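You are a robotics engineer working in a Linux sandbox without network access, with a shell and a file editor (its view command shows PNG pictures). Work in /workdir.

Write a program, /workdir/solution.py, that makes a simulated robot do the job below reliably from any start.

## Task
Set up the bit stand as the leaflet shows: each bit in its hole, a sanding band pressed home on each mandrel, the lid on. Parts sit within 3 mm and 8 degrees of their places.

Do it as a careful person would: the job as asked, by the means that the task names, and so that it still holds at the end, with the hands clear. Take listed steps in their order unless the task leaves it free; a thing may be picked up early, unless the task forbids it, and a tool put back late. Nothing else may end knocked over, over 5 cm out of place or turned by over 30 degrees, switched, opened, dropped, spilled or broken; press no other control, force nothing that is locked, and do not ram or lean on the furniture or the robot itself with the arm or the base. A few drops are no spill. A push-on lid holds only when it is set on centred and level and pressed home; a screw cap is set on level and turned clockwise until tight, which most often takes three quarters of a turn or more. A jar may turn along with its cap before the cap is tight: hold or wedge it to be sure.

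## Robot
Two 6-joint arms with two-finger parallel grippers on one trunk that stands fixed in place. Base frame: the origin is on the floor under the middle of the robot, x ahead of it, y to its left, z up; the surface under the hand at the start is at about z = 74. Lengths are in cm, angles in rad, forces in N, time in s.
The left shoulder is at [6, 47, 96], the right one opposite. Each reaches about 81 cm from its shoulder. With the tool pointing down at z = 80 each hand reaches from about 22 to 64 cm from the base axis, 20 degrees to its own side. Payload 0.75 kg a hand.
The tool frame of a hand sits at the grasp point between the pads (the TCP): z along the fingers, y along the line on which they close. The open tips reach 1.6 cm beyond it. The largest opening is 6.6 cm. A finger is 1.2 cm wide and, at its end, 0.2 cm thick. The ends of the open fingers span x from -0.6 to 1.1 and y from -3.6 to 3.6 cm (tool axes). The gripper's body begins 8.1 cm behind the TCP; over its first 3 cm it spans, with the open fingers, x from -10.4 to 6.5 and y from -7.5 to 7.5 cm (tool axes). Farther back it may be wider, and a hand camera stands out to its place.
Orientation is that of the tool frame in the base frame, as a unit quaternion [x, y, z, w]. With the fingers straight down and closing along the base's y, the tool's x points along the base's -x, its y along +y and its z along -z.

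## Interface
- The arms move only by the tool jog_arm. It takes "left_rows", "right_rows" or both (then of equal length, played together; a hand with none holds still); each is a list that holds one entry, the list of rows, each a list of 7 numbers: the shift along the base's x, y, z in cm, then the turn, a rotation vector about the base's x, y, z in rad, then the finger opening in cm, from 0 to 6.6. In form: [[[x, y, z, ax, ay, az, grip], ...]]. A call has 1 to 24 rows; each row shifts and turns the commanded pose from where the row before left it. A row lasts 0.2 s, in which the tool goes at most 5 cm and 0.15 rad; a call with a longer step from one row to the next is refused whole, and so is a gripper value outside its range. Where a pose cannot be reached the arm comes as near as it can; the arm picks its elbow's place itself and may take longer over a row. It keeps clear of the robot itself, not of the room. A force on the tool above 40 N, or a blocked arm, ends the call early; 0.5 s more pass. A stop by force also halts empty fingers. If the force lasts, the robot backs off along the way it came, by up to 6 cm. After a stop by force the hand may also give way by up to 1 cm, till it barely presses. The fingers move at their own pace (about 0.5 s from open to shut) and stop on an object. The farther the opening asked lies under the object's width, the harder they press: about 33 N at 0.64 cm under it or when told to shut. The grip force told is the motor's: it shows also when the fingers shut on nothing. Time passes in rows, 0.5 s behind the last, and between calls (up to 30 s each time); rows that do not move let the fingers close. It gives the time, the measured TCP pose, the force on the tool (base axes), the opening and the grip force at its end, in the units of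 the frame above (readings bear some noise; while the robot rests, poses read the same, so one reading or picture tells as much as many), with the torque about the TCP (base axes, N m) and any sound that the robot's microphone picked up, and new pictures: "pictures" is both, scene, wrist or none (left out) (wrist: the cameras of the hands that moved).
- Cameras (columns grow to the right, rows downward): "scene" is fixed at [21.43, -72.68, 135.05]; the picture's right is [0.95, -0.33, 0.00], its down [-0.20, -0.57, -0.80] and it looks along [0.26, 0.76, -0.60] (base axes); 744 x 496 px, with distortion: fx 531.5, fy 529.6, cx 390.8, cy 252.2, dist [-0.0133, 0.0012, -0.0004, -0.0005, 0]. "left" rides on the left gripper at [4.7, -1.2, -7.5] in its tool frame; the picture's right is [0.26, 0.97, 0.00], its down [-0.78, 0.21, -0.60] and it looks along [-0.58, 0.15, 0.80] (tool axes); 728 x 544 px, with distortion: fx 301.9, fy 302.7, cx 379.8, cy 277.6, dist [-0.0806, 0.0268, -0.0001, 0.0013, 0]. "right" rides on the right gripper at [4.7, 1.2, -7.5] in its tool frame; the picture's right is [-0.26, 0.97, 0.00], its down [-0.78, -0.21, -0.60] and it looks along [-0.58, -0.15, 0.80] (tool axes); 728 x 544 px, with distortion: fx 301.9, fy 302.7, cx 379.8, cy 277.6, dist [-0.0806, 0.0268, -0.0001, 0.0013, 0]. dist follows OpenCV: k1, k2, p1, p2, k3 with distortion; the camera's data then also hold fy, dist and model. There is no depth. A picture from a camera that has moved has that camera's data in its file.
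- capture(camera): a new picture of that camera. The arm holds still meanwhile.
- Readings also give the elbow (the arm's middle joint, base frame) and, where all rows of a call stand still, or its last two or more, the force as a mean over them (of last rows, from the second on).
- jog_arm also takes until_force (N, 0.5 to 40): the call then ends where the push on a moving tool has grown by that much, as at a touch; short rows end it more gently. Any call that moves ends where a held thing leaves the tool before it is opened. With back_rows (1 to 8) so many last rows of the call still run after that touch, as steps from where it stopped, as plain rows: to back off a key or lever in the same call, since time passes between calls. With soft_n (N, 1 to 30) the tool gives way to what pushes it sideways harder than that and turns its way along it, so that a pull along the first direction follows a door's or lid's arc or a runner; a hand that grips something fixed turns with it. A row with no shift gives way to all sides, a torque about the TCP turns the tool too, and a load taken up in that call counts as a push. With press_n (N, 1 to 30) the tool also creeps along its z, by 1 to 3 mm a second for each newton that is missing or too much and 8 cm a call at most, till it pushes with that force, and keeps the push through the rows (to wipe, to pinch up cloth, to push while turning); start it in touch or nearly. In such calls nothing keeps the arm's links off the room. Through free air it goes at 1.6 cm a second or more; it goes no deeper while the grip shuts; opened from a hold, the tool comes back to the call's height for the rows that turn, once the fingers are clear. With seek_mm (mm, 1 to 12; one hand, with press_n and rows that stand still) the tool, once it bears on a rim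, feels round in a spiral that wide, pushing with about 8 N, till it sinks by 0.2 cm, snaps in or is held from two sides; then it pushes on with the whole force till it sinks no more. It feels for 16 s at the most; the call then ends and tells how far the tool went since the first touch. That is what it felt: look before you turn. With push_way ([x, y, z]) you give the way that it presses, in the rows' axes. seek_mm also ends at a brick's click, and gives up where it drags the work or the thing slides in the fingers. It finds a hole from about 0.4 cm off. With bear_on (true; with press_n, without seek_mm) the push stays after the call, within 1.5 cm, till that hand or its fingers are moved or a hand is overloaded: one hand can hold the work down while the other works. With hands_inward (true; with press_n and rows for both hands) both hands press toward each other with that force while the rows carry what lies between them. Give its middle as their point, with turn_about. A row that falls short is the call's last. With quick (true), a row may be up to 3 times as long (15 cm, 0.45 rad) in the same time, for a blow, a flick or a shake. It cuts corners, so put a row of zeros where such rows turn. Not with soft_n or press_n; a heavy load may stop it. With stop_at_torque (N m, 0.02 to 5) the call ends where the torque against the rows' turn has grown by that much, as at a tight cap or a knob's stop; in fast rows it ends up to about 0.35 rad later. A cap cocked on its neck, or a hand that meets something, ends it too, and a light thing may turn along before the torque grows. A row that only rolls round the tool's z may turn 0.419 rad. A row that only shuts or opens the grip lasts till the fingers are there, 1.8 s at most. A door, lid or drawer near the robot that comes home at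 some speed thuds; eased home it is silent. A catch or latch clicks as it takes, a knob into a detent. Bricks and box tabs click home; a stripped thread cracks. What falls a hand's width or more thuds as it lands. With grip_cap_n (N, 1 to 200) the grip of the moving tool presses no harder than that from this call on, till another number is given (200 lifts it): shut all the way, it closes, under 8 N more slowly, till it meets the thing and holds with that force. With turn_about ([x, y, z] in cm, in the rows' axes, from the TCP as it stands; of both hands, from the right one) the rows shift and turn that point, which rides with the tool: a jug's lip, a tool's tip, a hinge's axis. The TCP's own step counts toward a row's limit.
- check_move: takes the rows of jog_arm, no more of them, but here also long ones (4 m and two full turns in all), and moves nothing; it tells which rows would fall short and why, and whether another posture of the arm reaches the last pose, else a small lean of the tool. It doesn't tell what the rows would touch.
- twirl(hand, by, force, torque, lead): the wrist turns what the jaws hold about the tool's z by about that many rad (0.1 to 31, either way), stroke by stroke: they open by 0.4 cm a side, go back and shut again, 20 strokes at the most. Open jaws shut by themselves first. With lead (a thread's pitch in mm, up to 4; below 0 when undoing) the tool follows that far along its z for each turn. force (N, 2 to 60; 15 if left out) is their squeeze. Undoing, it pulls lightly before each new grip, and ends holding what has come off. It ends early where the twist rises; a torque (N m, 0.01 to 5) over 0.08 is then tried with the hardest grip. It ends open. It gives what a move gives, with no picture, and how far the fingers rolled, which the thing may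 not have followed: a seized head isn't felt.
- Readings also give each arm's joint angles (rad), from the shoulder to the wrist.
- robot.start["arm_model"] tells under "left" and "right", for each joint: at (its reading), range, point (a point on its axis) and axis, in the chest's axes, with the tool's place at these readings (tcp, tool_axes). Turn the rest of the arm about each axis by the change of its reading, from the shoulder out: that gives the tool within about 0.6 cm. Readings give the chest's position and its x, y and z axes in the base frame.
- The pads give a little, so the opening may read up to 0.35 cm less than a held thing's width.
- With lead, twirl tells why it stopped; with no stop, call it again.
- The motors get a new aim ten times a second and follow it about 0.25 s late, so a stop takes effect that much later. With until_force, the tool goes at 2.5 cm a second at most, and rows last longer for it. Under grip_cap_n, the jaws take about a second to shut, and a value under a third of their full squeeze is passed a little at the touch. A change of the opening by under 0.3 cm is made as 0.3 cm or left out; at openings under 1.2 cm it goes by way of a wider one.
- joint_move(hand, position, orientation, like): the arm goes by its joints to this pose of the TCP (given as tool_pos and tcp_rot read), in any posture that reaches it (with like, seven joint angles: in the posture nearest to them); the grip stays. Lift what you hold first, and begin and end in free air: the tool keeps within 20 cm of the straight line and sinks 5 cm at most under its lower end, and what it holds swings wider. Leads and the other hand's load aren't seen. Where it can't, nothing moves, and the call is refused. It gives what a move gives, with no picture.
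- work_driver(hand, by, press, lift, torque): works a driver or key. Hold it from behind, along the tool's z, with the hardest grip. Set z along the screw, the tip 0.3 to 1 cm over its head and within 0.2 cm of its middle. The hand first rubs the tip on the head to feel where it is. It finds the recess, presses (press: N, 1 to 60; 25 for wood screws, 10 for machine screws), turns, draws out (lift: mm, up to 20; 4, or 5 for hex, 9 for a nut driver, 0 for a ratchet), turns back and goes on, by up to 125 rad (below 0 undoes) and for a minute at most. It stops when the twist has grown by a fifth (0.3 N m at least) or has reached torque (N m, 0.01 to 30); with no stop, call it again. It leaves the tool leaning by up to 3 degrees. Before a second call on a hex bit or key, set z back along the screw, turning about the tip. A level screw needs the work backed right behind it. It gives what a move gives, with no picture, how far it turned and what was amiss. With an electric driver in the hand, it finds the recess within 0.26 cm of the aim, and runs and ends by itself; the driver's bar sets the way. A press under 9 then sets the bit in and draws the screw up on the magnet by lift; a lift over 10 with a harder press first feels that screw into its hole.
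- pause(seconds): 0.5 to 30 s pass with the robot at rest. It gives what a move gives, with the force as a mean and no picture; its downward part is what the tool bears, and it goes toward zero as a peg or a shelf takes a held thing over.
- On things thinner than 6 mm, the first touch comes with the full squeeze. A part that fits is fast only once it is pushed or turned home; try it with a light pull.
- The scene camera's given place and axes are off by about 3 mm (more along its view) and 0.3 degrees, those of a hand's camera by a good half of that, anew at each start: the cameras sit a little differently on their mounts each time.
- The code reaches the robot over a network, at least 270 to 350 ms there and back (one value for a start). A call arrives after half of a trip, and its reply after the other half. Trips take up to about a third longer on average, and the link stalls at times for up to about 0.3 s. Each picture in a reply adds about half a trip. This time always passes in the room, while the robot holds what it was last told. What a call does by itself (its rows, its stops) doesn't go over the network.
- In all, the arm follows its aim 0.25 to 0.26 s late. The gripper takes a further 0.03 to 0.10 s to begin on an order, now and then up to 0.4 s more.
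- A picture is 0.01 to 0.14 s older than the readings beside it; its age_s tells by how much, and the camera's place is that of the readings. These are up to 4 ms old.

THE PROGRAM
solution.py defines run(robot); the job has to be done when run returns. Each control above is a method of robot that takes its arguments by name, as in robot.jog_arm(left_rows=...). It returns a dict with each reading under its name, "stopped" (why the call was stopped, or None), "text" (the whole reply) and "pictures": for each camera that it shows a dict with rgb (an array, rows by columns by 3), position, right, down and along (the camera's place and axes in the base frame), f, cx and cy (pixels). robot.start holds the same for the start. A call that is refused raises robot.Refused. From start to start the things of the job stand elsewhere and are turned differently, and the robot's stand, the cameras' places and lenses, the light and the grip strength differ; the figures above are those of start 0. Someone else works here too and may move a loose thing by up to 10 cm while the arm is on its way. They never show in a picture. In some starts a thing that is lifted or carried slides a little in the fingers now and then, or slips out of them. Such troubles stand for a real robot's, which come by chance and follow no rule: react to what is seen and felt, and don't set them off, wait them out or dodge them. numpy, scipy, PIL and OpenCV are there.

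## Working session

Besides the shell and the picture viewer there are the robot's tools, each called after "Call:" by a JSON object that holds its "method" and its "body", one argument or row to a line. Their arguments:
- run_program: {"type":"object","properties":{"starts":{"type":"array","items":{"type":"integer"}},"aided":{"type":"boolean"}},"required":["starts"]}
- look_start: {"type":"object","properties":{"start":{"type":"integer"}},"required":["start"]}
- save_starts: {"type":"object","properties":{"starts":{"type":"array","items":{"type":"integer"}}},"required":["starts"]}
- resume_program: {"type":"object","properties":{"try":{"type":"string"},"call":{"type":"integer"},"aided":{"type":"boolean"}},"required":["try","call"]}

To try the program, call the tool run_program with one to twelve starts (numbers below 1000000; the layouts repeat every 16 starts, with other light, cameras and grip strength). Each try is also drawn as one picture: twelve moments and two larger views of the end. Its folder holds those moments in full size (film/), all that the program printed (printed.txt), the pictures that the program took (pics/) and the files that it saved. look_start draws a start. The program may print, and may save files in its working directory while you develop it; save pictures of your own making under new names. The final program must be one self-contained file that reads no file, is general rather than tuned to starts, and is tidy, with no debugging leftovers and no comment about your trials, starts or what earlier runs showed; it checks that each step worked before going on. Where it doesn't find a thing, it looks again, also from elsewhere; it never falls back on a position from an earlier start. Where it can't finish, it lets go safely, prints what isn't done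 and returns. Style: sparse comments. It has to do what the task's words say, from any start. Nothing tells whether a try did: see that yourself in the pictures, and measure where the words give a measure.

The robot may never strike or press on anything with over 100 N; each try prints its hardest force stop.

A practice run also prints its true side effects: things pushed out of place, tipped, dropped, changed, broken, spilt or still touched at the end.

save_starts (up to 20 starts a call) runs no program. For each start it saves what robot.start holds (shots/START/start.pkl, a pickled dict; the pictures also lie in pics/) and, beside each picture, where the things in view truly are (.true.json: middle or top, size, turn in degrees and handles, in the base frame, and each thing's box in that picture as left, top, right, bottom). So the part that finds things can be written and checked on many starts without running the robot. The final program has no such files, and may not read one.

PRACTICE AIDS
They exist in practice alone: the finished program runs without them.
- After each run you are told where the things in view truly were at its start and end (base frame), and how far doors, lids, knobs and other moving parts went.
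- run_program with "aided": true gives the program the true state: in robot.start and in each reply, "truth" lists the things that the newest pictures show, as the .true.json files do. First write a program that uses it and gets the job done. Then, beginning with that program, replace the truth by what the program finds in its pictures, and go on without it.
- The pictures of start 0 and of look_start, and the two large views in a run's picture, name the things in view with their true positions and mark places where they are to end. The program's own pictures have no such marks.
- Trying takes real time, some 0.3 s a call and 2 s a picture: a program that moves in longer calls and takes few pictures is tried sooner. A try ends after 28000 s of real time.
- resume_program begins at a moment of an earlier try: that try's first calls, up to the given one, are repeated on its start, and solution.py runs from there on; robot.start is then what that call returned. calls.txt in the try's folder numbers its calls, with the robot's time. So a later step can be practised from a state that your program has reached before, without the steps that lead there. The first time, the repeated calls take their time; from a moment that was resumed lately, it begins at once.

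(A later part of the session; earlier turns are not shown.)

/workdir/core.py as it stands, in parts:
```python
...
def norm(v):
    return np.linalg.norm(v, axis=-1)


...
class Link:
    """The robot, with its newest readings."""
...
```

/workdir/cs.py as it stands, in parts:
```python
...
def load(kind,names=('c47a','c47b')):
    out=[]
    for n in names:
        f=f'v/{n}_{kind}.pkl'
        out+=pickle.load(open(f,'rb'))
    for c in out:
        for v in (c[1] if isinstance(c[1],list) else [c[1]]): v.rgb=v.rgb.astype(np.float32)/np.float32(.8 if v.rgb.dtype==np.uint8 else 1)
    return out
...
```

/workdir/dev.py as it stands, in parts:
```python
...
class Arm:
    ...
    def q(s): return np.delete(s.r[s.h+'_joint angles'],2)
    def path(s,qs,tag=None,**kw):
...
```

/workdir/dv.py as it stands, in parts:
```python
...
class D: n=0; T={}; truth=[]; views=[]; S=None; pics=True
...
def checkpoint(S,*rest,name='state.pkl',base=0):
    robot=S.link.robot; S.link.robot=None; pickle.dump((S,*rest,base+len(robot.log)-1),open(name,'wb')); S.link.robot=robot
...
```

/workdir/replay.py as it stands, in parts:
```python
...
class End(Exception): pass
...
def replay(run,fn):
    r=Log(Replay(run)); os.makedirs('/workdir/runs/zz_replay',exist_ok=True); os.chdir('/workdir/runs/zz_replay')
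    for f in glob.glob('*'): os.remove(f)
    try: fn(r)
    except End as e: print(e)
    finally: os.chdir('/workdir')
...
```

```bash
cd /workdir && cat replay.py rr.py; cat exp24.py; cat u35.py; sed -n 1,220p src/e_world.py
```

```text
import sys,os,pickle,importlib,traceback,glob
sys.path.append('/workdir')
from dev import Log
class End(Exception): pass
class Replay:
    Refused=type('Refused',(Exception,),{})
    def __init__(s,run):
        s.L=pickle.load(open(sorted(glob.glob(f'/workdir/runs/*{run}*'))[-1]+'/log.pkl','rb')); s.start=s.L[0][2]; s.k=0
    def __getattr__(s,n):
        def f(**kw):
            s.k+=1
            if s.k>=len(s.L): raise End('log ends')
            if set(kw)!=set(s.L[s.k][1]): raise End(f'diverged at {s.k}: {set(kw)} vs {set(s.L[s.k][1])}')
            return s.L[s.k][2]
        return f
def replay(run,fn):
    r=Log(Replay(run)); os.makedirs('/workdir/runs/zz_replay',exist_ok=True); os.chdir('/workdir/runs/zz_replay')
    for f in glob.glob('*'): os.remove(f)
    try: fn(r)
    except End as e: print(e)
    finally: os.chdir('/workdir')
if __name__=='__main__': replay(sys.argv[1],importlib.import_module(sys.argv[2]).run)
"""replay helper: python rr.py run exp -> runs exp offline with hooks"""
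from replay import *
import dv, io, contextlib
from dv import *
def go(run,exp,quiet=True):
    m=importlib.import_module(exp)
    with contextlib.redirect_stdout(io.StringIO() if quiet else sys.stdout):
        replay(run,m.run)
from dv import *
def board(): return [(t['centre'],t['yaw'],t['tilt']) for t in D.truth if 'board' in t['name'] and t['centre'][1]>0]
def run(robot):
    S=D.S=Job(robot); S.attempt(S.calibrate); S.attempt(S.survey); arm=S.left
    _reg=Scene.register
    def reg(S,view,thing,*a,**k):
        b=view.arm.bias; r=_reg(S,view,thing,*a,**k)
        if arm.held and thing.kind=='board': print('  HELDREG',r,(view.arm.bias-b)*10,board(),arm.read('contact_force'))
        return r
    Scene.register=reg
    rng=np.random.default_rng(1)
    for n,bit in enumerate([t for t in S.things if t.on('board')]):
        print('=====',bit,len(robot.log)); state={'sab':n%4!=3}
        goal=S.base.at(BACK_ROW[n%4],DECK-1.2)
        def act():
            if bit.carrier is arm: return
            if not bit.sunk: print('  LOST'); return
            S.wanted=bit
            g=S.choose(bit,goal,())
            if state['sab']:
                state['sab']=False
                S.approach(g); d=rng.choice([-1,1])*0.42
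                arm.centre(g.on_tool,g.point()+d*arm.pose()[1][:,1])
                for f in (12,12,200): arm.set_grip(0,grip_cap_n=f)
                arm.set_grip(2.0); arm.lift(4); S.look(arm); print('  SABOTAGED',d,board())
            S.pick(g); print('  PICKED',board())
        try: S.attempt(act)
        except Trouble as t: print('  GAVE UP',t)
        if arm.held:
            S.travel(arm,np.array([30,40+n,80.]),stance(0,0.2)); S.release(arm); S.things.remove(bit)
    Scene.register=_reg
import sys,glob,os,json,numpy as np,cv2
tiles=[]
for a in sys.argv[1:]:
    run,n=a.split(':'); im=cv2.imread(f'runs/{run}/pics/{n}_left.png')[130:310,300:450]
    im=cv2.resize((255*(im/255.)**0.6).astype(np.uint8),None,fx=2.6,fy=2.6,interpolation=cv2.INTER_CUBIC)[::-1,::-1].copy()
    cv2.putText(im,a[-7:],(5,20),0,0.6,(0,0,255),2); tiles.append(im)
while len(tiles)%4: tiles.append(np.zeros_like(tiles[0]))
cv2.imwrite('v/a.png',np.vstack([np.hstack(tiles[k:k+4]) for k in range(0,len(tiles),4)]))
# ---------------------------------------------------------------- things and the arms' calibration

class Thing:
    """Its frame lies at the middle of its foot, and rides on its carrier: a hand, another thing or None."""

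    def __init__(self, kind, t, R=np.eye(3), carrier=None, colour=None):
        self.kind, self.colour, self.name = kind, colour, colour or kind
        self.sunk, self.hole, self.score = 0.0, None, 0.0
        self.keyed = kind != 'band'  # whether it is known which end is the foot
        self.put(np.array(t, float), R, carrier)

    def __str__(self):
        return f'{self.colour} band' if self.colour else self.kind

    def pose(self):
        if self.carrier is None:
            return self.t, self.R
        p, R = self.carrier.pose()
        return p + R @ self.t, R @ self.R

    def put(self, t, R, carrier):
        p, S = (np.zeros(3), np.eye(3)) if carrier is None else carrier.pose()
        self.t, self.R, self.carrier = (t - p) @ S, S.T @ R, carrier

    def plant(self, holder, hole):
        """Stands a bit in a hole of the board or the base."""
        top, self.sunk = (DECK, BORE_DEPTH) if holder.kind == 'base' else (FOAM, SLOT_DEPTH)
        self.put(holder.at(hole, top - self.sunk), np.eye(3), holder)
        self.hole = hole

    def on(self, kind):
        return isinstance(self.carrier, Thing) and self.carrier.kind == kind

    def flip(self):
        self.t, self.R = self.t + BAND_LENGTH * self.R[:, 2], self.R @ np.diag([1.0, -1, -1])

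    def at(self, *local):
        t, R = self.pose()
        return t + R @ np.r_[(0, 0, *np.hstack(local))[-3:]]

    def axis(self):
        return self.pose()[1][:, 2]

    def stands(self):
        return abs(self.axis()[2]) > 0.7

    def yaw(self):
        return bearing(self.pose()[1][:, 0 if self.stands() else 2])

    def shape(self, eye):
        if self.kind in HEADS:
            return bit_shape(self.kind, self.sunk)
        if self.kind in ('base', 'band'):
            return band_shape(self.colour) if self.colour else base_shape(eye)
        return {'board': board_shape, 'tray': tray_shape, 'lid': lid_shape}[self.kind]()

    def model(self, eye=1e3 * UP):
        t, R = self.pose()
        shape = self.shape((eye - t) @ R)
        return shape, shape.V @ R.T + t

    def blocks(self):
        """Upright blocks round the thing: middle, x axis, half sizes and top."""
        shape, V = self.model()
        frame = rz(self.yaw())
        for a, b in list(zip(shape.first, shape.first[1:]))[:{'band': 1, 'base': 2, 'board': 2}.get(self.kind)]:
            low, high = (V[a:b] @ frame).min(0), (V[a:b] @ frame).max(0)
            yield [*(frame @ (low + high) / 2)[:2], *frame[:2, 0], *(high - low)[:2] / 2, high[2]]

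    def refine(self, views, sigma, pivot, frame=np.eye(3), reaches=(4, 3, 2, 1.5)):
        """Fits shifts along and turns about the frame's axes, and gives the share of the outline that was found."""
        (t, R), c = self.pose(), self.at(pivot)
        shape, V = self.model(views[0].o)
        x, score, _, _ = fit(views, shape, lambda x: (V - c) @ turn(frame @ x[3:]).T + c + frame @ x[:3],
                             np.maximum(sigma, 1e-5), reaches=reaches, step=1.5)
        S = turn(frame @ x[3:])
        self.put(S @ (t - c) + c + frame @ x[:3], S @ R, self.carrier)
        return score

    def middle(self):
        return self.at((LENGTH[self.kind] + self.sunk) / 2)

    def move_over(self, point):
        self.put(self.at(0) + (point - self.middle()) * [1, 1, 0], self.pose()[1], self.carrier)

    def follow(self, view, reach):
        """Shifts it at its height to where its outline matches best, within some pixels."""
        self.move_over(view.on_plane(view.pix(self.middle()) + view.match(*self.model(view.o), reach)[0], self.middle()[2])[0])

    def offset(self, view, sigma):
        """How far from its place it seems to be in a view, and the share of its outline that was found there."""
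        shape, V = self.model(view.o)
        middle = V.mean(0)
        starts = [depth * unit(middle - view.o) for depth in (0, sigma, -sigma, 2 * sigma)]
        if self.sunk:
            starts.append(view.o - middle + norm(middle - view.o) * view.rays(view.pix(middle) + view.match(shape, V, 27)[0])[0])
        fits = [fit([view], shape, lambda x: V + x, [sigma] * 3, start, (8, 6, 4, 3, 2, 1.5), 1.5) for start in starts]
        return max(fits, key=lambda f: f[1])[:2]

    def trace(self, view, spread, reaches=(8, 6, 4, 3, 2, 1.5)):
        """Fits its place and turn at its height. Gives the score, and how much farther off its size makes it seem."""
        (t, R), c = self.pose(), self.middle()
        shape, V = self.model(view.o)
        frame = np.c_[np.eye(3)[:, :2], unit(c - view.o)]
        x, score, _, _ = fit([view], shape, lambda x: (V - c) @ rz(x[3]).T + c + frame @ x[:3],
                             [spread, spread, 0.5, 1e-5 if self.stands() else 0.15], reaches=reaches, step=1.5)
        self.put(rz(x[3]) @ (t - c) + view.on_plane(view.pix(c + frame @ x[:3]), c[2])[0], rz(x[3]) @ R, self.carrier)
        return score, x[2]

    def exposure(self, view):
        """The share of its outline that is not hidden in a view."""
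        bare, (shape, V) = copy.copy(view), self.model(view.o)
        bare.solids, bare.sees = [], lambda uv: np.ones(len(uv), bool)
        return len(view.outline(shape, V)[0]) / max(len(bare.outline(shape, V)[0]), 12)


LOOSE, ROUGH = [1, 1, 1, 0.05, 0.05, 0.05], [0.4, 0.4, 0.4, 0.02, 0.02, 0.02]
NUDGED, KNOWN = [0.4, 0.4, 0.15, 0.005, 0.005, 0.02], [0.15, 0.15, 0.15, 0.005, 0.005, 0.005]


class Sight:
    """Where a thing seems to be in one view, fitted from a guess that may be off by some pixels."""

    def __init__(self, view, thing, search, sigma):
        self.thing, self.score = thing, -1.0
        t, R = thing.pose()
        self.descend(view, t, R, search, sigma)
        for depth in (1.5, -1.5, 3, -3) if search else ():
            if self.score < 0.6:
                self.descend(view, t + depth * sigma[2] * unit(t - view.o), R, search, sigma)
        for length, enough in ((0.8, 0.6), (0.4, 0.8)) if search else ():  # the edge of a shadow may have caught the fit
            for way in np.arange(4) * np.pi / 2:
                if 0.15 < self.score < enough:
                    self.descend(view, self.t + length * self.R @ rz(way)[:, 0], self.R, 0, sigma)
        if search and self.score < 0.8:
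            self.descend(view, t, R, 0, sigma)

    def descend(self, view, t, R, search, sigma):
        if search:
            shape, middle = self.thing.shape((view.o - t) @ R), view.pix(t + 2 * UP)
            S = swing(*view.rays([middle, middle + view.match(shape, shape.V @ R.T + t, search, 2)[0]]))
            t, R = S @ (t - view.o) + view.o, S @ R
        for reaches in ((10, 8, 6, 4), (3, 2, 2)) if search else ((5, 3, 2, 2),):
            shape = self.thing.shape((view.o - t) @ R)
            V = shape.V @ R.T
            x, score, cover, count = fit([view], shape, lambda x: V @ turn(x[3:]).T + t + x[:3], sigma, reaches=reaches)
            t, R = t + x[:3], turn(x[3:]) @ R
        if score > self.score:
            self.t, self.R, self.score, self.cover, self.count = t, R, score, cover, count

    def good(self, settled=False):
        """Where the thing's place is settled, the sight has to be the plainer the farther it lies from there."""
        enough = 0.47 if self.thing.kind == 'base' else 0.42
        if settled:
            t, R = self.thing.pose()
            enough = 0.36 + 0.2 * norm(slab(5, 1.7, [DECK]) @ (self.R - R).T + self.t - t).max()
        return self.score > enough and self.count > 60


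class Calibration:
    """Finds the joints' offsets from sights of flat things, which mostly stay put between sights."""

    PRIOR = np.array([0.025, 0.02, 0.02, 0.06, 0.03, 0.04])

    def __init__(self, arms):
        self.arms, self.sights = arms, []

    def add(self, arm, sight):
        p, R = arm.pose()
        q = arm.joints()
        sight.arm, sight.q, sight.rest = arm, q, arm.read('tool_pos') - arm.forward(q)[0]
        sight.local_t, sight.local_R = (sight.t - p) @ R, R.T @ sight.R
        sight.place = np.r_[sight.t[:2], bearing(sight.R[:, 0])]
        known = len([s for s in self.sights if s.arm is arm]) >= 8
        shift = np.r_[sight.t[:2] - sight.thing.at(0)[:2], 10 * wrap(sight.place[2] - sight.thing.yaw())]
        sight.moved = norm(shift) > (0.5 if known else 4)
        self.sights.append(sight)
        del self.sights[20:-30]
        for k in range(6):
            self.improve(k > 1)
        sight.thing.put(np.r_[sight.place[:2], TABLE], rz(sight.place[2]), None)

    def improve(self, robust):
        size = 12 + 3 * len(self.sights)
        H, g = np.zeros((size, size)), np.zeros(size)

        def term(columns, J, miss, noise, tail):
            W = np.linalg.inv(noise)
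            if tail:
                W = W / (1 + miss @ W @ miss / tail)
            H[np.ix_(columns, columns)] += J.T @ W @ J
            g[columns] -= J.T @ W @ miss

        for k, arm in enumerate(self.arms):
            term(6 * k + np.arange(6), np.eye(6), arm.offsets, np.diag(self.PRIOR ** 2), 0)
        before = {}
        for k, sight in enumerate(self.sights):
            own, loose = 12 + 3 * k + np.arange(3), sight is self.sights[-1] and not robust
            p, R, points, axes = sight.arm.forward(sight.q + sight.arm.offsets)
            t = p + sight.rest + R @ sight.local_t
            sight.miss = np.r_[t - [*sight.place[:2], TABLE], rotvec(R @ sight.local_R @ rz(-sight.place[2]))]
            J = np.vstack([np.cross(axes, t - points).T, axes.T])
            noise = 4 * sight.cover + J @ J.T * 0.001 ** 2 + np.diag([0.03] * 3 + [0.002] * 3) ** 2
            term(np.r_[6 * self.arms.index(sight.arm) + np.arange(6), own], np.c_[J, -np.eye(6)[:, [0, 1, 5]]],
                 sight.miss, noise, 0 if loose else 15)
            if sight.thing in before:
                place, columns = before[sight.thing]
                step = sight.place - place
                step[2] = wrap(step[2])
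                if not sight.moved and norm(step * [1, 1, 10]) < 4:
                    term(np.r_[own, columns], np.c_[np.eye(3), -np.eye(3)], step,
                         np.diag([0.03, 0.03, 0.003]) ** 2, 0 if loose else 6)
            before[sight.thing] = sight.place, own
        change = np.linalg.solve(H, g)
        for k, arm in enumerate(self.arms):
            arm.offsets = arm.offsets + change[6 * k:6 * k + 6]
        for sight, step in zip(self.sights, change[12:].reshape(-1, 3)):
            sight.place = sight.place + step
```

```bash
cd /workdir && cat > ck.py <<'E'
"""python ck.py run exp call... : checkpoints of the Job after these calls"""
import sys
from replay import *
import dv, io, contextlib
from dv import *
run,exp,calls=sys.argv[1],sys.argv[2],[int(a) for a in sys.argv[3:]]
_jog=Link.jog
def jog(link,**k):
    n=len(link.robot.log)-1
    if n in calls:
        checkpoint(D.S,name=f'/workdir/runs/{run}/c{n}.pkl'); print('saved',n,file=sys.stderr)
        if n==max(calls): raise End('done')
    return _jog(link,**k)
Link.jog=jog
_cwd=os.getcwd; os.getcwd=lambda:_cwd()+'start'+run.split('start')[-1] if 'zz_' in _cwd() and sys._getframe(1).f_code.co_name=='run' else _cwd()
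time.time=lambda:0
with contextlib.redirect_stdout(io.StringIO()): replay(run,importlib.import_module(exp).run)
E
python - <<'E'
import pickle
for s,cs in ((89,[321,1145]),(91,[278]),(75,[1074]),(85,[1626,1930]),(92,[1635,1913]),(84,[1292])):
    B=pickle.load(open(f'/workdir/runs/065_start{s}/bench.pkl','rb'))
    for k,r in enumerate(B):
        if r['call'] in cs: print(s,r['kind'],r['call'],r['a'] and r['a']['rel'].round(2),r.get('b') and r['b']['rel'].round(2),[ (q['call'],q['style'],q['ws'],q.get('b') and (q['b']['rel'].round(2).tolist(),q['b']['tilt'])) for q in B[k-1:k+3]])
E
sed -n 318,330p runs/065_start89/calls.txt | cut -c1-200; grep -n "TROUBLE\|WEDGED" runs/065_start*/out.txt | cut -c6-120 | head -70
```

```text
89 carbide 321 [-5.4  -1.99  1.8 ] [-5.5 -2.2  1.7] [(316, np.str_('B'), [0.56, 0.53], ([-5.4, -1.99, 1.8], 0)), (321, np.str_('B'), [0.37, 0.0], ([-5.5, -2.2, 1.7], 18)), (397, np.str_('D'), [0.53, 0.47], ([1.8, 2.0, 1.9], 3)), (404, np.str_('C'), [0.53, 0.47], ([1.8, 2.0, 1.9], 3))]
89 flame 1145 [1.6 2.2 1.9] [1.6 2.2 1.9] [(980, np.str_('A'), [0.5, 0.47], ([1.9, -2.0, 1.8], 3)), (1145, np.str_('D'), [0.56, 0.56], ([1.6, 2.2, 1.9], 2)), (1181, np.str_('D'), [0.68, 0.65], ([5.45, 1.98, 1.8], 3)), (1190, np.str_('D'), [0.74, 0.74], ([5.36, 1.95, 1.8], 3))]
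91 carbide 278 [-5.57 -1.81  1.8 ] [-5.6 -1.8  1.8] [(255, np.str_('D'), [0.61, 0.54], ([-5.57, -1.81, 1.8], 2)), (278, np.str_('D'), [0.65, 0.54], ([-5.6, -1.8, 1.8], 2)), (313, np.str_('C'), [0.68, 0.54], ([-5.59, -1.79, 1.8], 2)), (365, np.str_('B'), [0.51, 0.44], ([1.94, 1.98, 1.9], 3))]
75 carbide 1074 [-5.3  -2.05  1.8 ] [-5.21 -1.93  1.8 ] [(1066, np.str_('C'), [0.61, 0.61], ([-5.3, -2.05, 1.8], 3)), (1074, np.str_('B'), [0.63, 0.51], ([-5.21, -1.93, 1.8], 11)), (1120, np.str_('C'), [0.61, 0.49], ([-5.44, -2.01, 1.8], 2)), (1186, np.str_('B'), [0.61, 0.55], ([-5.44, -2.01, 1.8], 2))]
85 carbide 1626 [-5.4  -2.04  1.8 ] [-5.62 -1.94  1.7 ] [(1566, np.str_('D'), [0.6, 0.52], ([-5.4, -2.04, 1.8], 2)), (1626, np.str_('A'), [0.62, 0.62], ([-5.62, -1.94, 1.7], 14)), (1647, np.str_('D'), [0.6, 0.55], ([-5.33, -1.98, 1.8], 2)), (1677, np.str_('B'), [0.55, 0.55], ([-5.33, -1.98, 1.8], 2))]
85 flame 1930 [1.58 2.22 1.9 ] [1.58 2.22 1.9 ] [(1878, np.str_('A'), [0.73, 0.73], ([-5.29, -2.07, 1.8], 2)), (1930, np.str_('D'), [0.57, 0.0], ([1.58, 2.22, 1.9], 0)), (1950, np.str_('B'), [0.57, 0.55], ([1.66, 2.23, 1.9], 0)), (1989, np.str_('D'), [0.52, 0.47], ([5.37, 1.99, 1.8], 0))]
92 mandrel 1635 [5.44 1.87 1.8 ] [5.17 2.23 1.8 ] [(1626, np.str_('A'), [0.49, 0.45], ([5.44, 1.87, 1.8], 3)), (1635, np.str_('C'), [0.0, 0.0], ([5.17, 2.23, 1.8], 1)), (1677, np.str_('A'), [0.0, 0.0], ([5.17, 2.23, 1.8], 1)), (1703, np.str_('D'), [0.2, 0.0], ([5.17, 2.23, 1.8], 1))]
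92 mandrel 1913 [-5.44  2.09  1.8 ] [-5.69  1.97  1.7 ] [(1890, np.str_('D'), [0.52, 0.45], ([-5.35, 2.1, 1.8], 3)), (1913, np.str_('A'), [0.0, 0.0], ([-5.69, 1.97, 1.7], 15)), (1943, np.str_('B'), [0.2, 0.0], ([-5.69, 1.97, 1.7], 15)), (1993, np.str_('B'), [0.2, 0.0], ([-5.69, 1.97, 1.7], 15))]
84 carbide 1292 [-5.19 -2.1   1.7 ] [-5.2  -2.11  1.7 ] [(1168, np.str_('A'), [0.5, 0.47], ([-1.81, -2.04, 1.8], 3)), (1292, np.str_('C'), [0.0, 0.0], ([-5.2, -2.11, 1.7], 19)), (1333, np.str_('A'), [0.62, 0.57], ([-5.16, -2.2, 1.7], 19)), (1392, np.str_('B'), [0.65, 0.62], ([-5.19, -2.1, 1.7], 19))]
318 559.7 s jog_arm
319 561.0 s jog_arm
320 562.3 s jog_arm
321 563.4 s jog_arm
322 565.7 s jog_arm
323 566.9 s jog_arm
324 568.1 s jog_arm
325 569.4 s jog_arm
326 570.8 s jog_arm
327 572.4 s jog_arm
328 573.8 s jog_arm
329 579.3 s jog_arm
330 580.4 s jog_arm
065_start75/out.txt:50:WEDGED flame C [ 0.09 -0.11 -0.1 ]
065_start75/out.txt:53:WEDGED flame A [-0.09  0.27  0.02]
065_start75/out.txt:56:WEDGED flame C [0.01 0.3  0.09]
065_start75/out.txt:128:TROUBLE the fingers do not get round the mandrel
065_start75/out.txt:272:WEDGED carbide B [ 0.44 -0.06  0.07]
065_start75/out.txt:306:TROUBLE the mandrel is not where it was
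065_start84/out.txt:54:WEDGED carbide A [ 0.15 -0.34 -0.06]
065_start84/out.txt:58:WEDGED carbide A [ 0.32 -0.04 -0.22]
065_start84/out.txt:71:WEDGED carbide B [-0.12  0.07  0.13]
065_start84/out.txt:84:TROUBLE the board has moved
065_start84/out.txt:235:TROUBLE the fingers do not get round the mandrel
065_start84/out.txt:302:TROUBLE the fingers do not get round the mandrel
065_start84/out.txt:314:WEDGED carbide C [-0.31  0.3   0.2 ]
065_start84/out.txt:325:WEDGED carbide A [ 0.2   0.07 -0.01]
065_start84/out.txt:340:WEDGED carbide B [ 0.13  0.06 -0.04]
065_start84/out.txt:369:TROUBLE the board has moved
065_start85/out.txt:76:WEDGED carbide A [ 0.2  -0.03  0.14]
065_start85/out.txt:184:TROUBLE the board has moved
065_start85/out.txt:234:WEDGED mandrel D [ 0.26 -0.18  0.05]
065_start85/out.txt:308:TROUBLE the fingers do not get round the mandrel
065_start85/out.txt:380:WEDGED carbide A [0.18 0.07 0.03]
065_start85/out.txt:458:WEDGED flame D [0.02 0.   0.02]
065_start85/out.txt:466:TROUBLE the board has moved
065_start87/out.txt:380:WEDGED carbide D [ 0.44 -0.3   0.05]
065_start87/out.txt:398:TROUBLE the fingers do not get round the carbide
065_start87/out.txt:489:WEDGED flame D [ 0.31 -0.21  0.22]
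065_start89/out.txt:65:TROUBLE the carbide is not where it was
065_start89/out.txt:126:TROUBLE the flame is not where it was
065_start89/out.txt:241:TROUBLE the fingers do not get round the mandrel
065_start89/out.txt:246:TROUBLE the carbide is not where it was
065_start89/out.txt:259:TROUBLE the board has moved
065_start89/out.txt:355:WEDGED mandrel D [-0.02 -0.3   0.38]
065_start89/out.txt:358:WEDGED mandrel B [ 0.18 -0.31  0.33]
065_start89/out.txt:365:WEDGED mandrel B [0.08 0.02 0.03]
065_start90/out.txt:255:TROUBLE the fingers do not get round the mandrel
065_start90/out.txt:346:TROUBLE the fingers do not get round the carbide
065_start90/out.txt:489:TROUBLE the mandrel is not where it was
065_start91/out.txt:48:WEDGED carbide B [0.33 0.1  0.1 ]
065_start91/out.txt:68:TROUBLE the board has moved
065_start91/out.txt:91:TROUBLE the board has moved
065_start91/out.txt:168:TROUBLE the board has moved
065_start91/out.txt:231:TROUBLE the fingers do not get round the carbide
065_start91/out.txt:293:TROUBLE the board has moved
065_start91/out.txt:393:WEDGED mandrel A [-0.11 -0.32 -0.03]
065_start91/out.txt:396:WEDGED mandrel B [-0.19  0.07  0.  ]
065_start91/out.txt:399:WEDGED mandrel D [-0.18  0.2   0.11]
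065_start92/out.txt:157:WEDGED flame D [ 0.15 -0.04 -0.02]
065_start92/out.txt:168:WEDGED flame D [-0.04 -0.05  0.23]
065_start92/out.txt:179:WEDGED flame C [ 0.03 -0.    0.17]
065_start92/out.txt:229:TROUBLE the fingers do not get round the mandrel
065_start92/out.txt:348:TROUBLE the board has moved
065_start92/out.txt:398:WEDGED mandrel C [0.27 0.11 0.05]
065_start92/out.txt:465:WEDGED mandrel A [ 0.03 -0.04  0.19]
065_start92/out.txt:472:WEDGED mandrel B [0.22 0.22 0.48]
065_start92/out.txt:483:WEDGED mandrel B [0.21 0.32 0.25]
```

```bash
cd /workdir && cat > u38.py <<'E'
import pickle,glob,sys,numpy as np
from scipy.spatial.transform import Rotation as Ro
import dev
np.set_printoptions(precision=2,suppress=True,linewidth=200)
SL=np.array([(x,y) for x in(-5.4,-1.8,1.8,5.4) for y in(-2,2)])
def d(s): return s['rel'][:2]-SL[np.linalg.norm(SL-s['rel'][:2],axis=1).argmin()]
def wedged(s): return np.linalg.norm(d(s))>0.24 or s['tilt']>6
A=[]
for f in sorted(glob.glob(f'runs/{sys.argv[1]}_start*/bench.pkl')):
    L=pickle.load(open(f[:-9]+'log.pkl','rb')); prev=None
    for r in pickle.load(open(f,'rb')):
        r['run']=f[5:-10]
        if not(r['a'] and r.get('b')): continue
        R=Ro.from_quat(L[r['call']-1][2]['left_tcp_rot']).as_matrix(); r['ang']=(np.degrees(np.arctan2(R[1,1],R[0,1]))-r['a']['yaw'])%180
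        r['new']=wedged(r['b']) and (not wedged(r['a']) or not(prev and prev['kind']==r['kind'] and np.linalg.norm(prev['b']['rel']-r['a']['rel'])<1))
        r['old']=wedged(r['a']); r['F']=L[r['call']-1][2]['left_contact_force']
        A.append(r); prev=r
for r in A:
    if r['new']: print(r['run'][-2:],r['call'],r['kind'][:4],r['style'],'first' if r['old'] else '','ang %.0f'%r['ang'],'d',d(r['b']),'tilt',r['b']['tilt'],r['miss'],r['ws'])
for lo in range(0,45,9):
    B=[r for r in A if lo<=45-abs(r['ang']%90-45)<lo+9 and (r['new'] or not r['old'])]; print(lo,sum(r['new'] for r in B),len(B))
E
python u38.py 065; grep -n "def board_shape" -A14 src/b_shapes.py
```

```text
75 1074 carb B  ang 132 d [0.19 0.07] tilt 11 [ 0.44 -0.06  0.07] [0.63, 0.51]
84 332 carb B  ang 153 d [-0.1  0.1] tilt 7 [-0.12  0.07  0.13] [0.55, 0.5]
84 1292 carb C first ang 40 d [ 0.2  -0.11] tilt 19 [-0.31  0.3   0.2 ] [0.0, 0.0]
85 1626 carb A  ang 5 d [-0.22  0.06] tilt 14 [0.18 0.07 0.03] [0.62, 0.62]
85 1930 flam D first ang 135 d [-0.22  0.22] tilt 0 [0.02 0.   0.02] [0.57, 0.0]
89 321 carb B  ang 27 d [-0.1 -0.2] tilt 18 [-0.12  0.05  0.2 ] [0.37, 0.0]
89 1145 flam D first ang 6 d [-0.2  0.2] tilt 2 [ 0.33 -0.25  0.16] [0.56, 0.56]
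91 255 carb D  ang 154 d [-0.17  0.19] tilt 2 [0.2  0.02 0.16] [0.61, 0.54]
92 378 carb D  ang 124 d [-0.17  0.21] tilt 3 [ 0.04 -0.03  0.05] [0.72, 0.67]
92 1635 mand C  ang 146 d [-0.23  0.23] tilt 1 [0.27 0.11 0.05] [0.0, 0.0]
92 1913 mand A  ang 26 d [-0.29 -0.03] tilt 15 [ 0.03 -0.04  0.19] [0.0, 0.0]
0 2 174
9 0 89
18 2 211
27 4 117
36 3 79
84:def board_shape():
85-    return Shape([(slab(9, 5.5, (0, 0.79), 1.0), 0, DARK), (slab(7.2, 3.395, (0.79, FOAM)), 1, DARK),
86-                  (slab(7.2, 3.395, [FOAM]), 2, ANY)] + [(ring(0.255, FOAM, s, 12), 3, DARK) for s in SLOTS])
87-
88-
89-def tray_shape():
90-    pegs = [(lathe((TRAY, 0.28), (1.2, 0.28)) + [*at, 0], 1, DARK) for at in PEGS]
91-    return Shape([(slab(9.5, 8.5, (0, TRAY), 1.0), 0, DARK)] + pegs)
92-
93-
94-def lid_shape():
95-    neck, head = lathe((LID_TOP, 0.7), (4.8, 0.7)), lathe((4.8, 0.9), (KNOB_TOP - 0.1, 0.9), (KNOB_TOP, 0.81))
96-    hood = np.vstack([slab(7.54, 4.14, (0, LID_TOP - 0.17), 0.3), slab(7.38, 3.98, [LID_TOP - 0.01], 0.14)])
97-    return Shape([(hood, 0, 3 * DARK), (neck, 1, 3 * COPPER), (head, 1, 3 * COPPER)])
98-
```

```bash
cd /workdir && cat u34.py; python - <<'E'
import pickle,glob,json,os,numpy as np
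import dev
from scipy.spatial.transform import Rotation as Ro
for s in (75,90,91,89):
    L=pickle.load(open(f'runs/065_start{s}/log.pkl','rb'))
    print(s,[(t['centre'],t['yaw']) for t in L[0][2]['truth'] if t['name']=='bit board'][:1])
C=np.array([[0.26,0.97,0],[-0.78,0.21,-0.6],[-0.58,0.15,0.8]])
for run,lo,hi in (('059_start90',1600,1720),('059_start91',1500,1640),('057_start75',1400,1520)):
    for p in sorted(glob.glob(f'runs/{run}/pics/*_left.json'),key=lambda p:int(os.path.basename(p).split('_')[0])):
        n=int(os.path.basename(p).split('_')[0])
        if lo<=n<=hi:
            j=json.load(open(p)); R=np.array([j['right'],j['down'],j['along']]).T@C
            print(run,n,np.round(j['position'],1),'y bearing %.0f'%(np.degrees(np.arctan2(R[1,1],R[0,1]))%180))
E
```

```text
import sys,glob,os,json,numpy as np,cv2
run,side,a,b=sys.argv[1],sys.argv[2],int(sys.argv[3]),int(sys.argv[4])
ps=[p for p in sorted(glob.glob(f'runs/{run}/pics/*_{side}.png'),key=lambda p:int(os.path.basename(p).split('_')[0])) if a<=int(os.path.basename(p).split('_')[0])<=b]
tiles=[]
for p in ps:
    j=json.load(open(p[:-4]+'.json')); n=os.path.basename(p).split('_')[0]
    print(n,j['position'],j['along'])
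    if len(sys.argv)>5 and j['position'][2]>float(sys.argv[5]): continue
    im=cv2.imread(p)[60:400,170:560]; im=(255*(im/255.)**0.6).astype(np.uint8)
    cv2.putText(im,n,(5,20),0,0.6,(0,0,255),2); tiles.append(im)
tiles=tiles[:16]
while len(tiles)%4: tiles.append(np.zeros_like(tiles[0]))
cv2.imwrite('v/a.png',np.vstack([np.hstack(tiles[k:k+4]) for k in range(0,len(tiles),4)]))
75 [([50.8, 31.2, 75.2], -81.0)]
90 [([50.3, 27.4, 75.2], -89.0)]
91 [([50.8, 31.2, 75.2], -81.0)]
89 [([50.8, 26.7, 75.2], -92.0)]
059_start90 1600 [44.1  4.8 84.6] y bearing 43
059_start90 1617 [44.1  4.7 86.2] y bearing 43
059_start90 1619 [42.8 39.  88.6] y bearing 38
059_start90 1632 [42.8 38.9 85.1] y bearing 38
059_start90 1639 [42.8 38.9 83.9] y bearing 38
059_start90 1657 [42.5 39.  83.5] y bearing 38
059_start90 1674 [42.6 39.  83.4] y bearing 38
059_start90 1683 [42.9 39.2 84.1] y bearing 38
059_start90 1687 [42.4 39.2 85.4] y bearing 38
059_start90 1689 [42.6 39.  85.8] y bearing 38
059_start90 1696 [ 40.8  14.5 103.7] y bearing 46
059_start90 1698 [39.  29.2 99.6] y bearing 15
059_start90 1701 [38.9 29.2 99.4] y bearing 15
059_start90 1704 [40.5 30.  88.1] y bearing 107
059_start90 1714 [41.2 30.1 85.4] y bearing 107
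059_start91 1508 [33.6 21.8 91.2] y bearing 78
059_start91 1510 [46.8 31.6 90.3] y bearing 76
059_start91 1523 [47.  31.6 86.8] y bearing 76
059_start91 1531 [47.  31.7 85.3] y bearing 76
059_start91 1539 [47.4 31.7 86.5] y bearing 76
059_start91 1547 [ 36.2  14.7 100.4] y bearing 13
059_start91 1549 [ 44.7  36.  101.1] y bearing 62
059_start91 1553 [ 44.6  36.  101. ] y bearing 62
059_start91 1556 [48.2 31.4 90.1] y bearing 76
059_start91 1568 [47.7 31.7 86.7] y bearing 76
059_start91 1578 [47.7 31.7 85.2] y bearing 76
059_start91 1594 [ 40.5  17.9 101.5] y bearing 52
059_start91 1596 [ 42.5  31.5 105.6] y bearing 86
059_start91 1599 [ 42.5  31.5 105.5] y bearing 86
059_start91 1601 [48.9 31.5 89.9] y bearing 76
059_start91 1613 [48.4 31.7 86.6] y bearing 76
059_start91 1620 [48.4 31.6 85.2] y bearing 76
059_start91 1631 [48.9 31.8 86.1] y bearing 76
059_start91 1634 [49.  31.8 87.5] y bearing 76
059_start91 1637 [39.9 21.7 89.6] y bearing 51
057_start75 1420 [34.3 21.6 91.2] y bearing 77
057_start75 1457 [46.8 31.8 90.1] y bearing 75
057_start75 1469 [46.9 31.8 86.8] y bearing 75
057_start75 1476 [46.8 31.9 85.4] y bearing 76
057_start75 1487 [47.1 31.6 86.3] y bearing 75
057_start75 1489 [47.4 31.4 87.4] y bearing 76
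057_start75 1491 [47.4 31.4 87.5] y bearing 75
057_start75 1493 [47.4 31.5 87.4] y bearing 75
057_start75 1516 [37.6 19.8 99.7] y bearing 52
057_start75 1518 [ 42.3  34.7 105.5] y bearing 74
```

```bash
cd /workdir && python - <<'E'
import pickle,numpy as np,dev
L=pickle.load(open('runs/065_start89/log.pkl','rb'))
for k in range(316,332):
    r=L[k][2]; T=r.get('truth')
    print(k,L[k][1].get('pictures'),L[k][1].get('grip_cap_n'),r['left_grip_width'],r['left_contact_force'],r['left_tool_pos'],T and [(t['centre'],t['tilt'],t['yaw']) for t in T if 'board' in t['name'] or 'carb' in t['name']])
E
grep -n "def whim" -A4 src/*.py; grep -n "def room" -A22 src/g_scene.py
```

```text
316 wrist None 2.01 [-1.4, 0.9, 0.9] [49.71, 31.28, 79.79] [([49.5, 31.8, 77.0], 0, -84.0), ([51.2, 26.3, 75.2], 0, -93.0), ([50.6, -27.5, 74.6], 0, -89.0)]
317 None None 2.01 [-2.9, 3.0, 2.0] [49.72, 31.26, 79.79] [([49.5, 31.8, 77.0], 0, -84.0), ([51.2, 26.3, 75.2], 0, -93.0), ([50.6, -27.5, 74.6], 0, -89.0)]
318 None 200 0.37 [1.0, -3.0, 0.7] [49.79, 31.34, 79.73] [([48.5, 31.4, 77.0], 5, -86.0), ([50.4, 26.0, 75.2], 0, -90.0), ([50.6, -27.5, 74.6], 0, -89.0)]
319 None 200 0.0 [0.4, -0.1, 1.1] [49.89, 31.09, 80.03] [([48.2, 31.0, 77.0], 9, -85.0), ([50.2, 25.7, 75.2], 0, -90.0), ([50.6, -27.5, 74.6], 0, -89.0)]
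320 None None 2.01 [-0.1, 0.4, 1.3] [49.91, 31.09, 80.04] [([48.0, 31.2, 77.0], 16, -85.0), ([50.2, 25.7, 75.2], 0, -90.0), ([50.6, -27.5, 74.6], 0, -89.0)]
321 wrist None 2.01 [-0.3, 0.0, 0.4] [49.91, 31.09, 80.04] [([48.0, 31.2, 76.9], 18, -86.0), ([50.2, 25.7, 75.2], 0, -90.0), ([50.6, -27.5, 74.6], 0, -89.0)]
322 None None 2.01 [0.6, -0.3, 0.5] [49.91, 31.1, 80.04] [([48.0, 31.2, 76.9], 19, -86.0), ([50.2, 25.7, 75.2], 0, -90.0), ([50.6, -27.5, 74.6], 0, -89.0)]
323 None None 2.01 [2.6, -1.7, -4.6] [49.86, 31.2, 80.08] [([48.0, 31.2, 76.9], 19, -86.0), ([50.2, 25.7, 75.2], 0, -90.0), ([50.6, -27.5, 74.6], 0, -89.0)]
324 None None 2.01 [0.7, 0.2, -2.4] [49.83, 31.24, 80.47] [([48.0, 31.2, 76.9], 19, -86.0), ([50.2, 25.7, 75.2], 0, -90.0), ([50.6, -27.5, 74.6], 0, -89.0)]
325 None None 2.01 [1.4, -1.1, -4.0] [49.86, 31.24, 80.97] [([48.0, 31.2, 76.9], 19, -86.0), ([50.2, 25.7, 75.2], 0, -90.0), ([50.6, -27.5, 74.6], 0, -89.0)]
326 None None 2.01 [0.2, 0.4, -2.9] [49.79, 31.32, 81.43] [([48.0, 31.2, 76.9], 19, -86.0), ([50.2, 25.7, 75.2], 0, -90.0), ([50.6, -27.5, 74.6], 0, -89.0)]
327 None None 2.01 [0.2, 1.0, -4.3] [49.93, 31.23, 82.89] [([48.0, 31.2, 76.9], 19, -86.0), ([50.2, 25.7, 75.2], 0, -90.0), ([50.6, -27.5, 74.6], 0, -89.0)]
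328 None None 2.01 [0.7, 0.2, -3.6] [50.01, 31.2, 84.13] [([48.0, 31.2, 76.9], 19, -86.0), ([50.2, 25.7, 75.2], 0, -90.0), ([50.6, -27.5, 74.6], 0, -89.0)]
329 None None 2.01 [4.2, -2.6, 2.1] [46.77, 27.66, 98.25] [([48.0, 31.2, 76.9], 19, -86.0), ([50.6, -27.5, 74.6], 0, -89.0), ([50.2, 25.7, 75.2], 0, -90.0)]
330 wrist None 2.01 [3.6, -1.3, 1.3] [46.76, 27.67, 98.22] [([48.0, 31.2, 76.9], 19, -86.0), ([50.6, -27.5, 74.6], 0, -89.0), ([50.2, 25.7, 75.2], 0, -90.0)]
331 None None 2.01 [0.9, 0.8, 1.7] [51.59, 23.79, 86.88] [([48.0, 31.2, 76.9], 19, -86.0), ([50.2, 25.7, 75.2], 0, -90.0), ([50.6, -27.5, 74.6], 0, -89.0)]
src/g_scene.py:23:    def whim(self):
src/g_scene.py-24-        """A small random cost, so that what has failed is next tried in another way."""
src/g_scene.py-25-        return self.unrest * self.dice.random()
src/g_scene.py-26-
src/g_scene.py-27-    def blocks(self, without=()):
48:    def room(self, p, R, opening, blocks):
49-        """The room that a hand at a pose has to spare."""
50-        points, need = hand_cloud(round(opening, 1))
51-        points = points @ R.T + p
52-        room = np.minimum(points[:, 2] - TABLE + 0.3, self.margin(points)) - need
53-        low = points[:, 2] < TABLE + 12
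54-        if low.any():
55-            room[low] = np.minimum(room[low], np.maximum(*self.gaps(points[low], blocks)).min(1) - need[low])
56-        return room.min()
57-
58-    @staticmethod
59-    def cloud(arm, p, R):
60-        """Points over the hand, what it holds, the forearm and the space that the forearm rises through."""
61-        points = hand_cloud(round(arm.grip, 1))[0]
62-        if arm.held:
63-            points = np.vstack([points, arm.held.shape(UP).V[::3] @ arm.held.R.T + arm.held.t])
64-        elbow, wrist = arm.forward(arm.inverse(p, R))[2][2:4]
65-        return np.vstack([points @ R.T + p] + [wrist + share * (elbow - wrist) + SLEEVE for share in np.arange(0.15, 0.9, 0.1)])
66-
67-    def park(self, arm, polite=False):
68-        self.travel(arm, np.array([27, -32 * arm.sign, 99.0]), stance(0.4 * arm.sign, 0.1), polite)
69-
70-    def travel(self, arm, p, R, polite=True):
```

```bash
cd /workdir && cat > u39.py <<'E'
import pickle,glob,sys,numpy as np
from scipy.spatial.transform import Rotation as Ro
import dev
np.set_printoptions(precision=2,suppress=True,linewidth=200)
A=[]
for f in sorted(glob.glob(f'runs/{sys.argv[1]}_start*/bench.pkl')):
    L=pickle.load(open(f[:-9]+'log.pkl','rb'))
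    for r in pickle.load(open(f,'rb')):
        r['run']=f[5:-10]
        if not(r['a'] and r.get('b')): continue
        c=r['call']; R=Ro.from_quat(L[c-1][2]['left_tcp_rot']).as_matrix(); h=R[:,2]*[1,1,0]; h/=np.linalg.norm(h); F=np.c_[h,np.cross([0,0,1],h),[0,0,1]]
        P=[]; Q=[]
        for k in range(c-4,c):
            T=[t for t in L[k][2]['truth'] if t['size'][0]<2 and t['size'][2]>3]; b=min(T,key=lambda t:np.linalg.norm(np.array(t['centre'])-r['a']['at'])); P.append(b['centre']); Q.append(L[k][2]['left_tool_pos'])
        r['P']=(np.array(P[1:])-P[0])@F; r['Q']=(np.array(Q[1:])-Q[0])@F; r['ang']=45-abs((np.degrees(np.arctan2(R[1,1],R[0,1]))-r['a']['yaw'])%90-45); A.append(r)
pickle.dump([{k:v for k,v in r.items() if k!='crop'} for r in A],open('/tmp/A.pkl','wb'))
def show(tag,B):
    if not B: return
    P=np.array([r['P'] for r in B]); print(tag,len(B),'fwd1',np.percentile(P[:,0,0],[2,10,50,90,98]),'fwd2',np.percentile(P[:,1,0]-P[:,0,0],[2,10,50,90,98]),'side',np.percentile(abs(P[:,1,1]),[50,90,98]),'up',np.percentile(P[:,1,2],[50,90,98]),'big',(np.linalg.norm(P[:,1],axis=1)>0.6).sum())
for s in 'ABCD': show(s,[r for r in A if r['style']==s])
for s in ('mandrel','flame','carbide'): show(s[:4],[r for r in A if r['kind']==s])
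for lo in (0.2,0.4,0.5,0.6,0.7): show(lo,[r for r in A if lo<=r['tilt']<lo+0.1+0.1*(lo==0.2)])
for lo in (-.4,-.15,0,.15,.3): show(('z',lo),[r for r in A if lo<=r['miss'][2]<lo+0.15+0.1*(lo<-.2)])
for lo in (-.45,-.15,.15,.45): show(('x',lo),[r for r in A if lo<=r['miss'][0]<lo+0.3])
for r in A:
    if np.linalg.norm(r['P'][1])>0.7: print(r['run'][-2:],r['call'],r['kind'][:4],r['style'],'T%.2f a%.0f'%(r['tilt'],r['ang']),r['miss'],r['ws'],r['P'][0],r['P'][1],r['Q'][1],r['b']['tilt'])
E
python u39.py 065 | cut -c1-190 | head -70
```

```text
A 149 fwd1 [-0.12 -0.07  0.    0.1   0.7 ] fwd2 [-0.04  0.    0.    0.05  0.1 ] side [0.09 0.21 0.37] up [0.  0.  0.1] big 10
B 183 fwd1 [-0.14 -0.09  0.    0.1   0.24] fwd2 [-0.17 -0.04  0.    0.06  0.11] side [0.09 0.22 0.44] up [0.  0.  0.1] big 5
C 179 fwd1 [-0.1  -0.07  0.    0.1   0.21] fwd2 [-0.1   0.    0.    0.    0.11] side [0.09 0.2  0.3 ] up [0.  0.  0.1] big 4
D 172 fwd1 [-0.16 -0.09  0.    0.1   0.28] fwd2 [-0.09  0.    0.    0.07  0.28] side [0.09 0.2  0.33] up [0.  0.  0.1] big 5
mand 380 fwd1 [-0.1  -0.05  0.    0.1   0.3 ] fwd2 [-0.1  0.   0.   0.   0.1] side [0.08 0.19 0.23] up [0.  0.  0.1] big 7
flam 128 fwd1 [-0.08 -0.06  0.    0.11  0.45] fwd2 [-0.05  0.    0.    0.09  0.31] side [0.09 0.21 0.33] up [0. 0. 0.] big 6
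carb 175 fwd1 [-0.28 -0.11  0.    0.1   0.26] fwd2 [-0.34 -0.03  0.    0.07  0.17] side [0.1  0.29 0.58] up [0.  0.1 0.1] big 11
0.2 181 fwd1 [-0.11 -0.08  0.    0.09  0.1 ] fwd2 [-0.04  0.    0.    0.    0.11] side [0.09 0.2  0.28] up [0. 0. 0.] big 2
0.4 196 fwd1 [-0.14 -0.07  0.    0.09  0.14] fwd2 [-0.1   0.    0.    0.02  0.11] side [0.09 0.2  0.32] up [0.   0.   0.01] big 3
0.5 146 fwd1 [-0.12 -0.07  0.    0.12  0.37] fwd2 [-0.12  0.    0.    0.08  0.15] side [0.09 0.19 0.31] up [0.  0.  0.1] big 5
0.6 116 fwd1 [-0.11 -0.09  0.    0.21  0.66] fwd2 [-0.1   0.    0.    0.07  0.18] side [0.08 0.22 0.45] up [0.   0.05 0.1 ] big 8
0.7 39 fwd1 [-1.13 -0.1   0.07  0.24  0.43] fwd2 [-0.58 -0.01  0.    0.09  0.99] side [0.1  0.4  0.75] up [0.  0.  0.1] big 6
('z', -0.4) 4 fwd1 [0.01 0.03 0.15 0.35 0.4 ] fwd2 [0. 0. 0. 0. 0.] side [0.1  0.48 0.57] up [0. 0. 0.] big 1
('z', -0.15) 112 fwd1 [-0.13 -0.09  0.    0.15  0.56] fwd2 [-0.09  0.    0.    0.05  0.2 ] side [0.09 0.2  0.41] up [0.  0.  0.1] big 6
('z', 0) 374 fwd1 [-0.12 -0.07  0.    0.1   0.22] fwd2 [-0.1   0.    0.    0.07  0.2 ] side [0.09 0.2  0.32] up [0.  0.  0.1] big 10
('z', 0.15) 178 fwd1 [-0.2  -0.09  0.    0.1   0.29] fwd2 [-0.12  0.    0.    0.    0.1 ] side [0.09 0.22 0.36] up [0.  0.  0.1] big 7
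('z', 0.3) 14 fwd1 [-0.09 -0.07 -0.    0.05  0.12] fwd2 [-0.1  -0.07  0.    0.03  0.05] side [0.21 0.31 0.35] up [0.   0.   0.07] big 0
('x', -0.45) 10 fwd1 [-0.21 -0.12  0.    0.05  0.05] fwd2 [-0.04 -0.    0.    0.    0.02] side [0.09 0.16 0.32] up [0. 0. 0.] big 0
('x', -0.15) 360 fwd1 [-0.12 -0.07  0.    0.1   0.25] fwd2 [-0.1  0.   0.   0.   0.1] side [0.08 0.19 0.28] up [0.  0.  0.1] big 9
('x', 0.15) 299 fwd1 [-0.17 -0.08  0.    0.11  0.42] fwd2 [-0.1   0.    0.    0.09  0.21] side [0.1  0.22 0.45] up [0.  0.  0.1] big 14
('x', 0.45) 14 fwd1 [-0.11 -0.06  0.09  0.18  0.56] fwd2 [-0.07  0.    0.    0.    0.07] side [0.17 0.28 0.3 ] up [0.   0.   0.07] big 1
75 1074 carb B T0.63 a42 [ 0.44 -0.06  0.07] [0.63, 0.51] [-0.31  0.39  0.  ] [-0.72  0.58  0.1 ] [-0.03  0.38  0.  ] 11
84 287 carb A T0.67 a35 [ 0.32 -0.04 -0.22] [0.0, 0.0] [0.42 0.6  0.  ] [0.42 0.6  0.  ] [0.08 0.17 0.07] 4
84 375 carb D T0.75 a27 [ 0.22 -0.23 -0.01] [0.6, 0.0] [-1.3  -0.09  0.  ] [1.25 1.17 0.  ] [ 0.   -0.21 -0.01] 3
84 1482 flam D T0.43 a19 [0.26 0.34 0.02] [0.57, 0.0] [0.16 0.32 0.  ] [0.97 0.32 0.  ] [ 0.09  0.14 -0.05] 1
85 557 carb B T0.77 a1 [0.01 0.06 0.13] [0.75, 0.39] [0. 0. 0.] [-1.14 -0.62  0.  ] [ 0.05 -0.09 -0.1 ] 3
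85 1626 carb A T0.60 a5 [0.18 0.07 0.03] [0.62, 0.62] [-0.1   0.01  0.  ] [-0.8  -0.06  0.  ] [-0.04  0.2  -0.22] 14
85 1930 flam D T0.40 a45 [0.02 0.   0.02] [0.57, 0.0] [ 0.55 -0.12  0.  ] [ 0.83 -0.17  0.  ] [-0.18 -0.02 -0.19] 0
87 1802 flam A T0.59 a19 [0.39 0.18 0.15] [0.0, 0.0] [0.79 0.16 0.  ] [0.89 0.19 0.  ] [0.04 0.09 0.  ] 3
89 321 carb B T0.71 a27 [-0.12  0.05  0.2 ] [0.37, 0.0] [-1.07 -0.07  0.  ] [-1.48 -0.36  0.  ] [ 0.11 -0.21  0.24] 18
89 578 flam C T0.77 a26 [ 0.29 -0.04  0.1 ] [0.59, 0.0] [0.36 0.36 0.  ] [0.86 0.39 0.  ] [0.04 0.5  0.07] 4
90 1870 mand A T0.67 a33 [ 0.17  0.09 -0.05] [0.0, 0.0] [1.   0.23 0.  ] [1.   0.23 0.  ] [-0.06  0.2  -0.02] 3
91 313 carb C T0.46 a18 [0.25 0.25 0.11] [0.68, 0.54] [-0.25  0.54  0.  ] [-0.48  0.55  0.  ] [0.09 0.36 0.  ] 2
91 651 mand B T0.55 a5 [ 0.24 -0.02 -0.02] [0.41, 0.0] [ 0.87 -0.37  0.  ] [ 1.08 -0.44  0.  ] [-0.07 -0.11 -0.1 ] 3
91 1135 flam A T0.62 a44 [ 0.5  -0.33  0.12] [0.0, 0.0] [ 0.69 -0.2   0.  ] [ 0.69 -0.2   0.  ] [-0.06  0.16  0.06] 4
92 1119 mand C T0.51 a25 [-0.05  0.06  0.03] [0.67, 0.0] [0.32 0.26 0.  ] [1.   0.01 0.  ] [0.03 0.34 0.  ] 0
92 1635 mand C T0.54 a34 [0.27 0.11 0.05] [0.0, 0.0] [0.92 0.25 0.  ] [0.92 0.25 0.  ] [0.17 0.19 0.15] 1
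92 1913 mand A T0.61 a26 [ 0.03 -0.04  0.19] [0.0, 0.0] [ 0.82  0.   -0.1 ] [ 0.82  0.   -0.1 ] [-0.06  0.14 -0.17] 15
```

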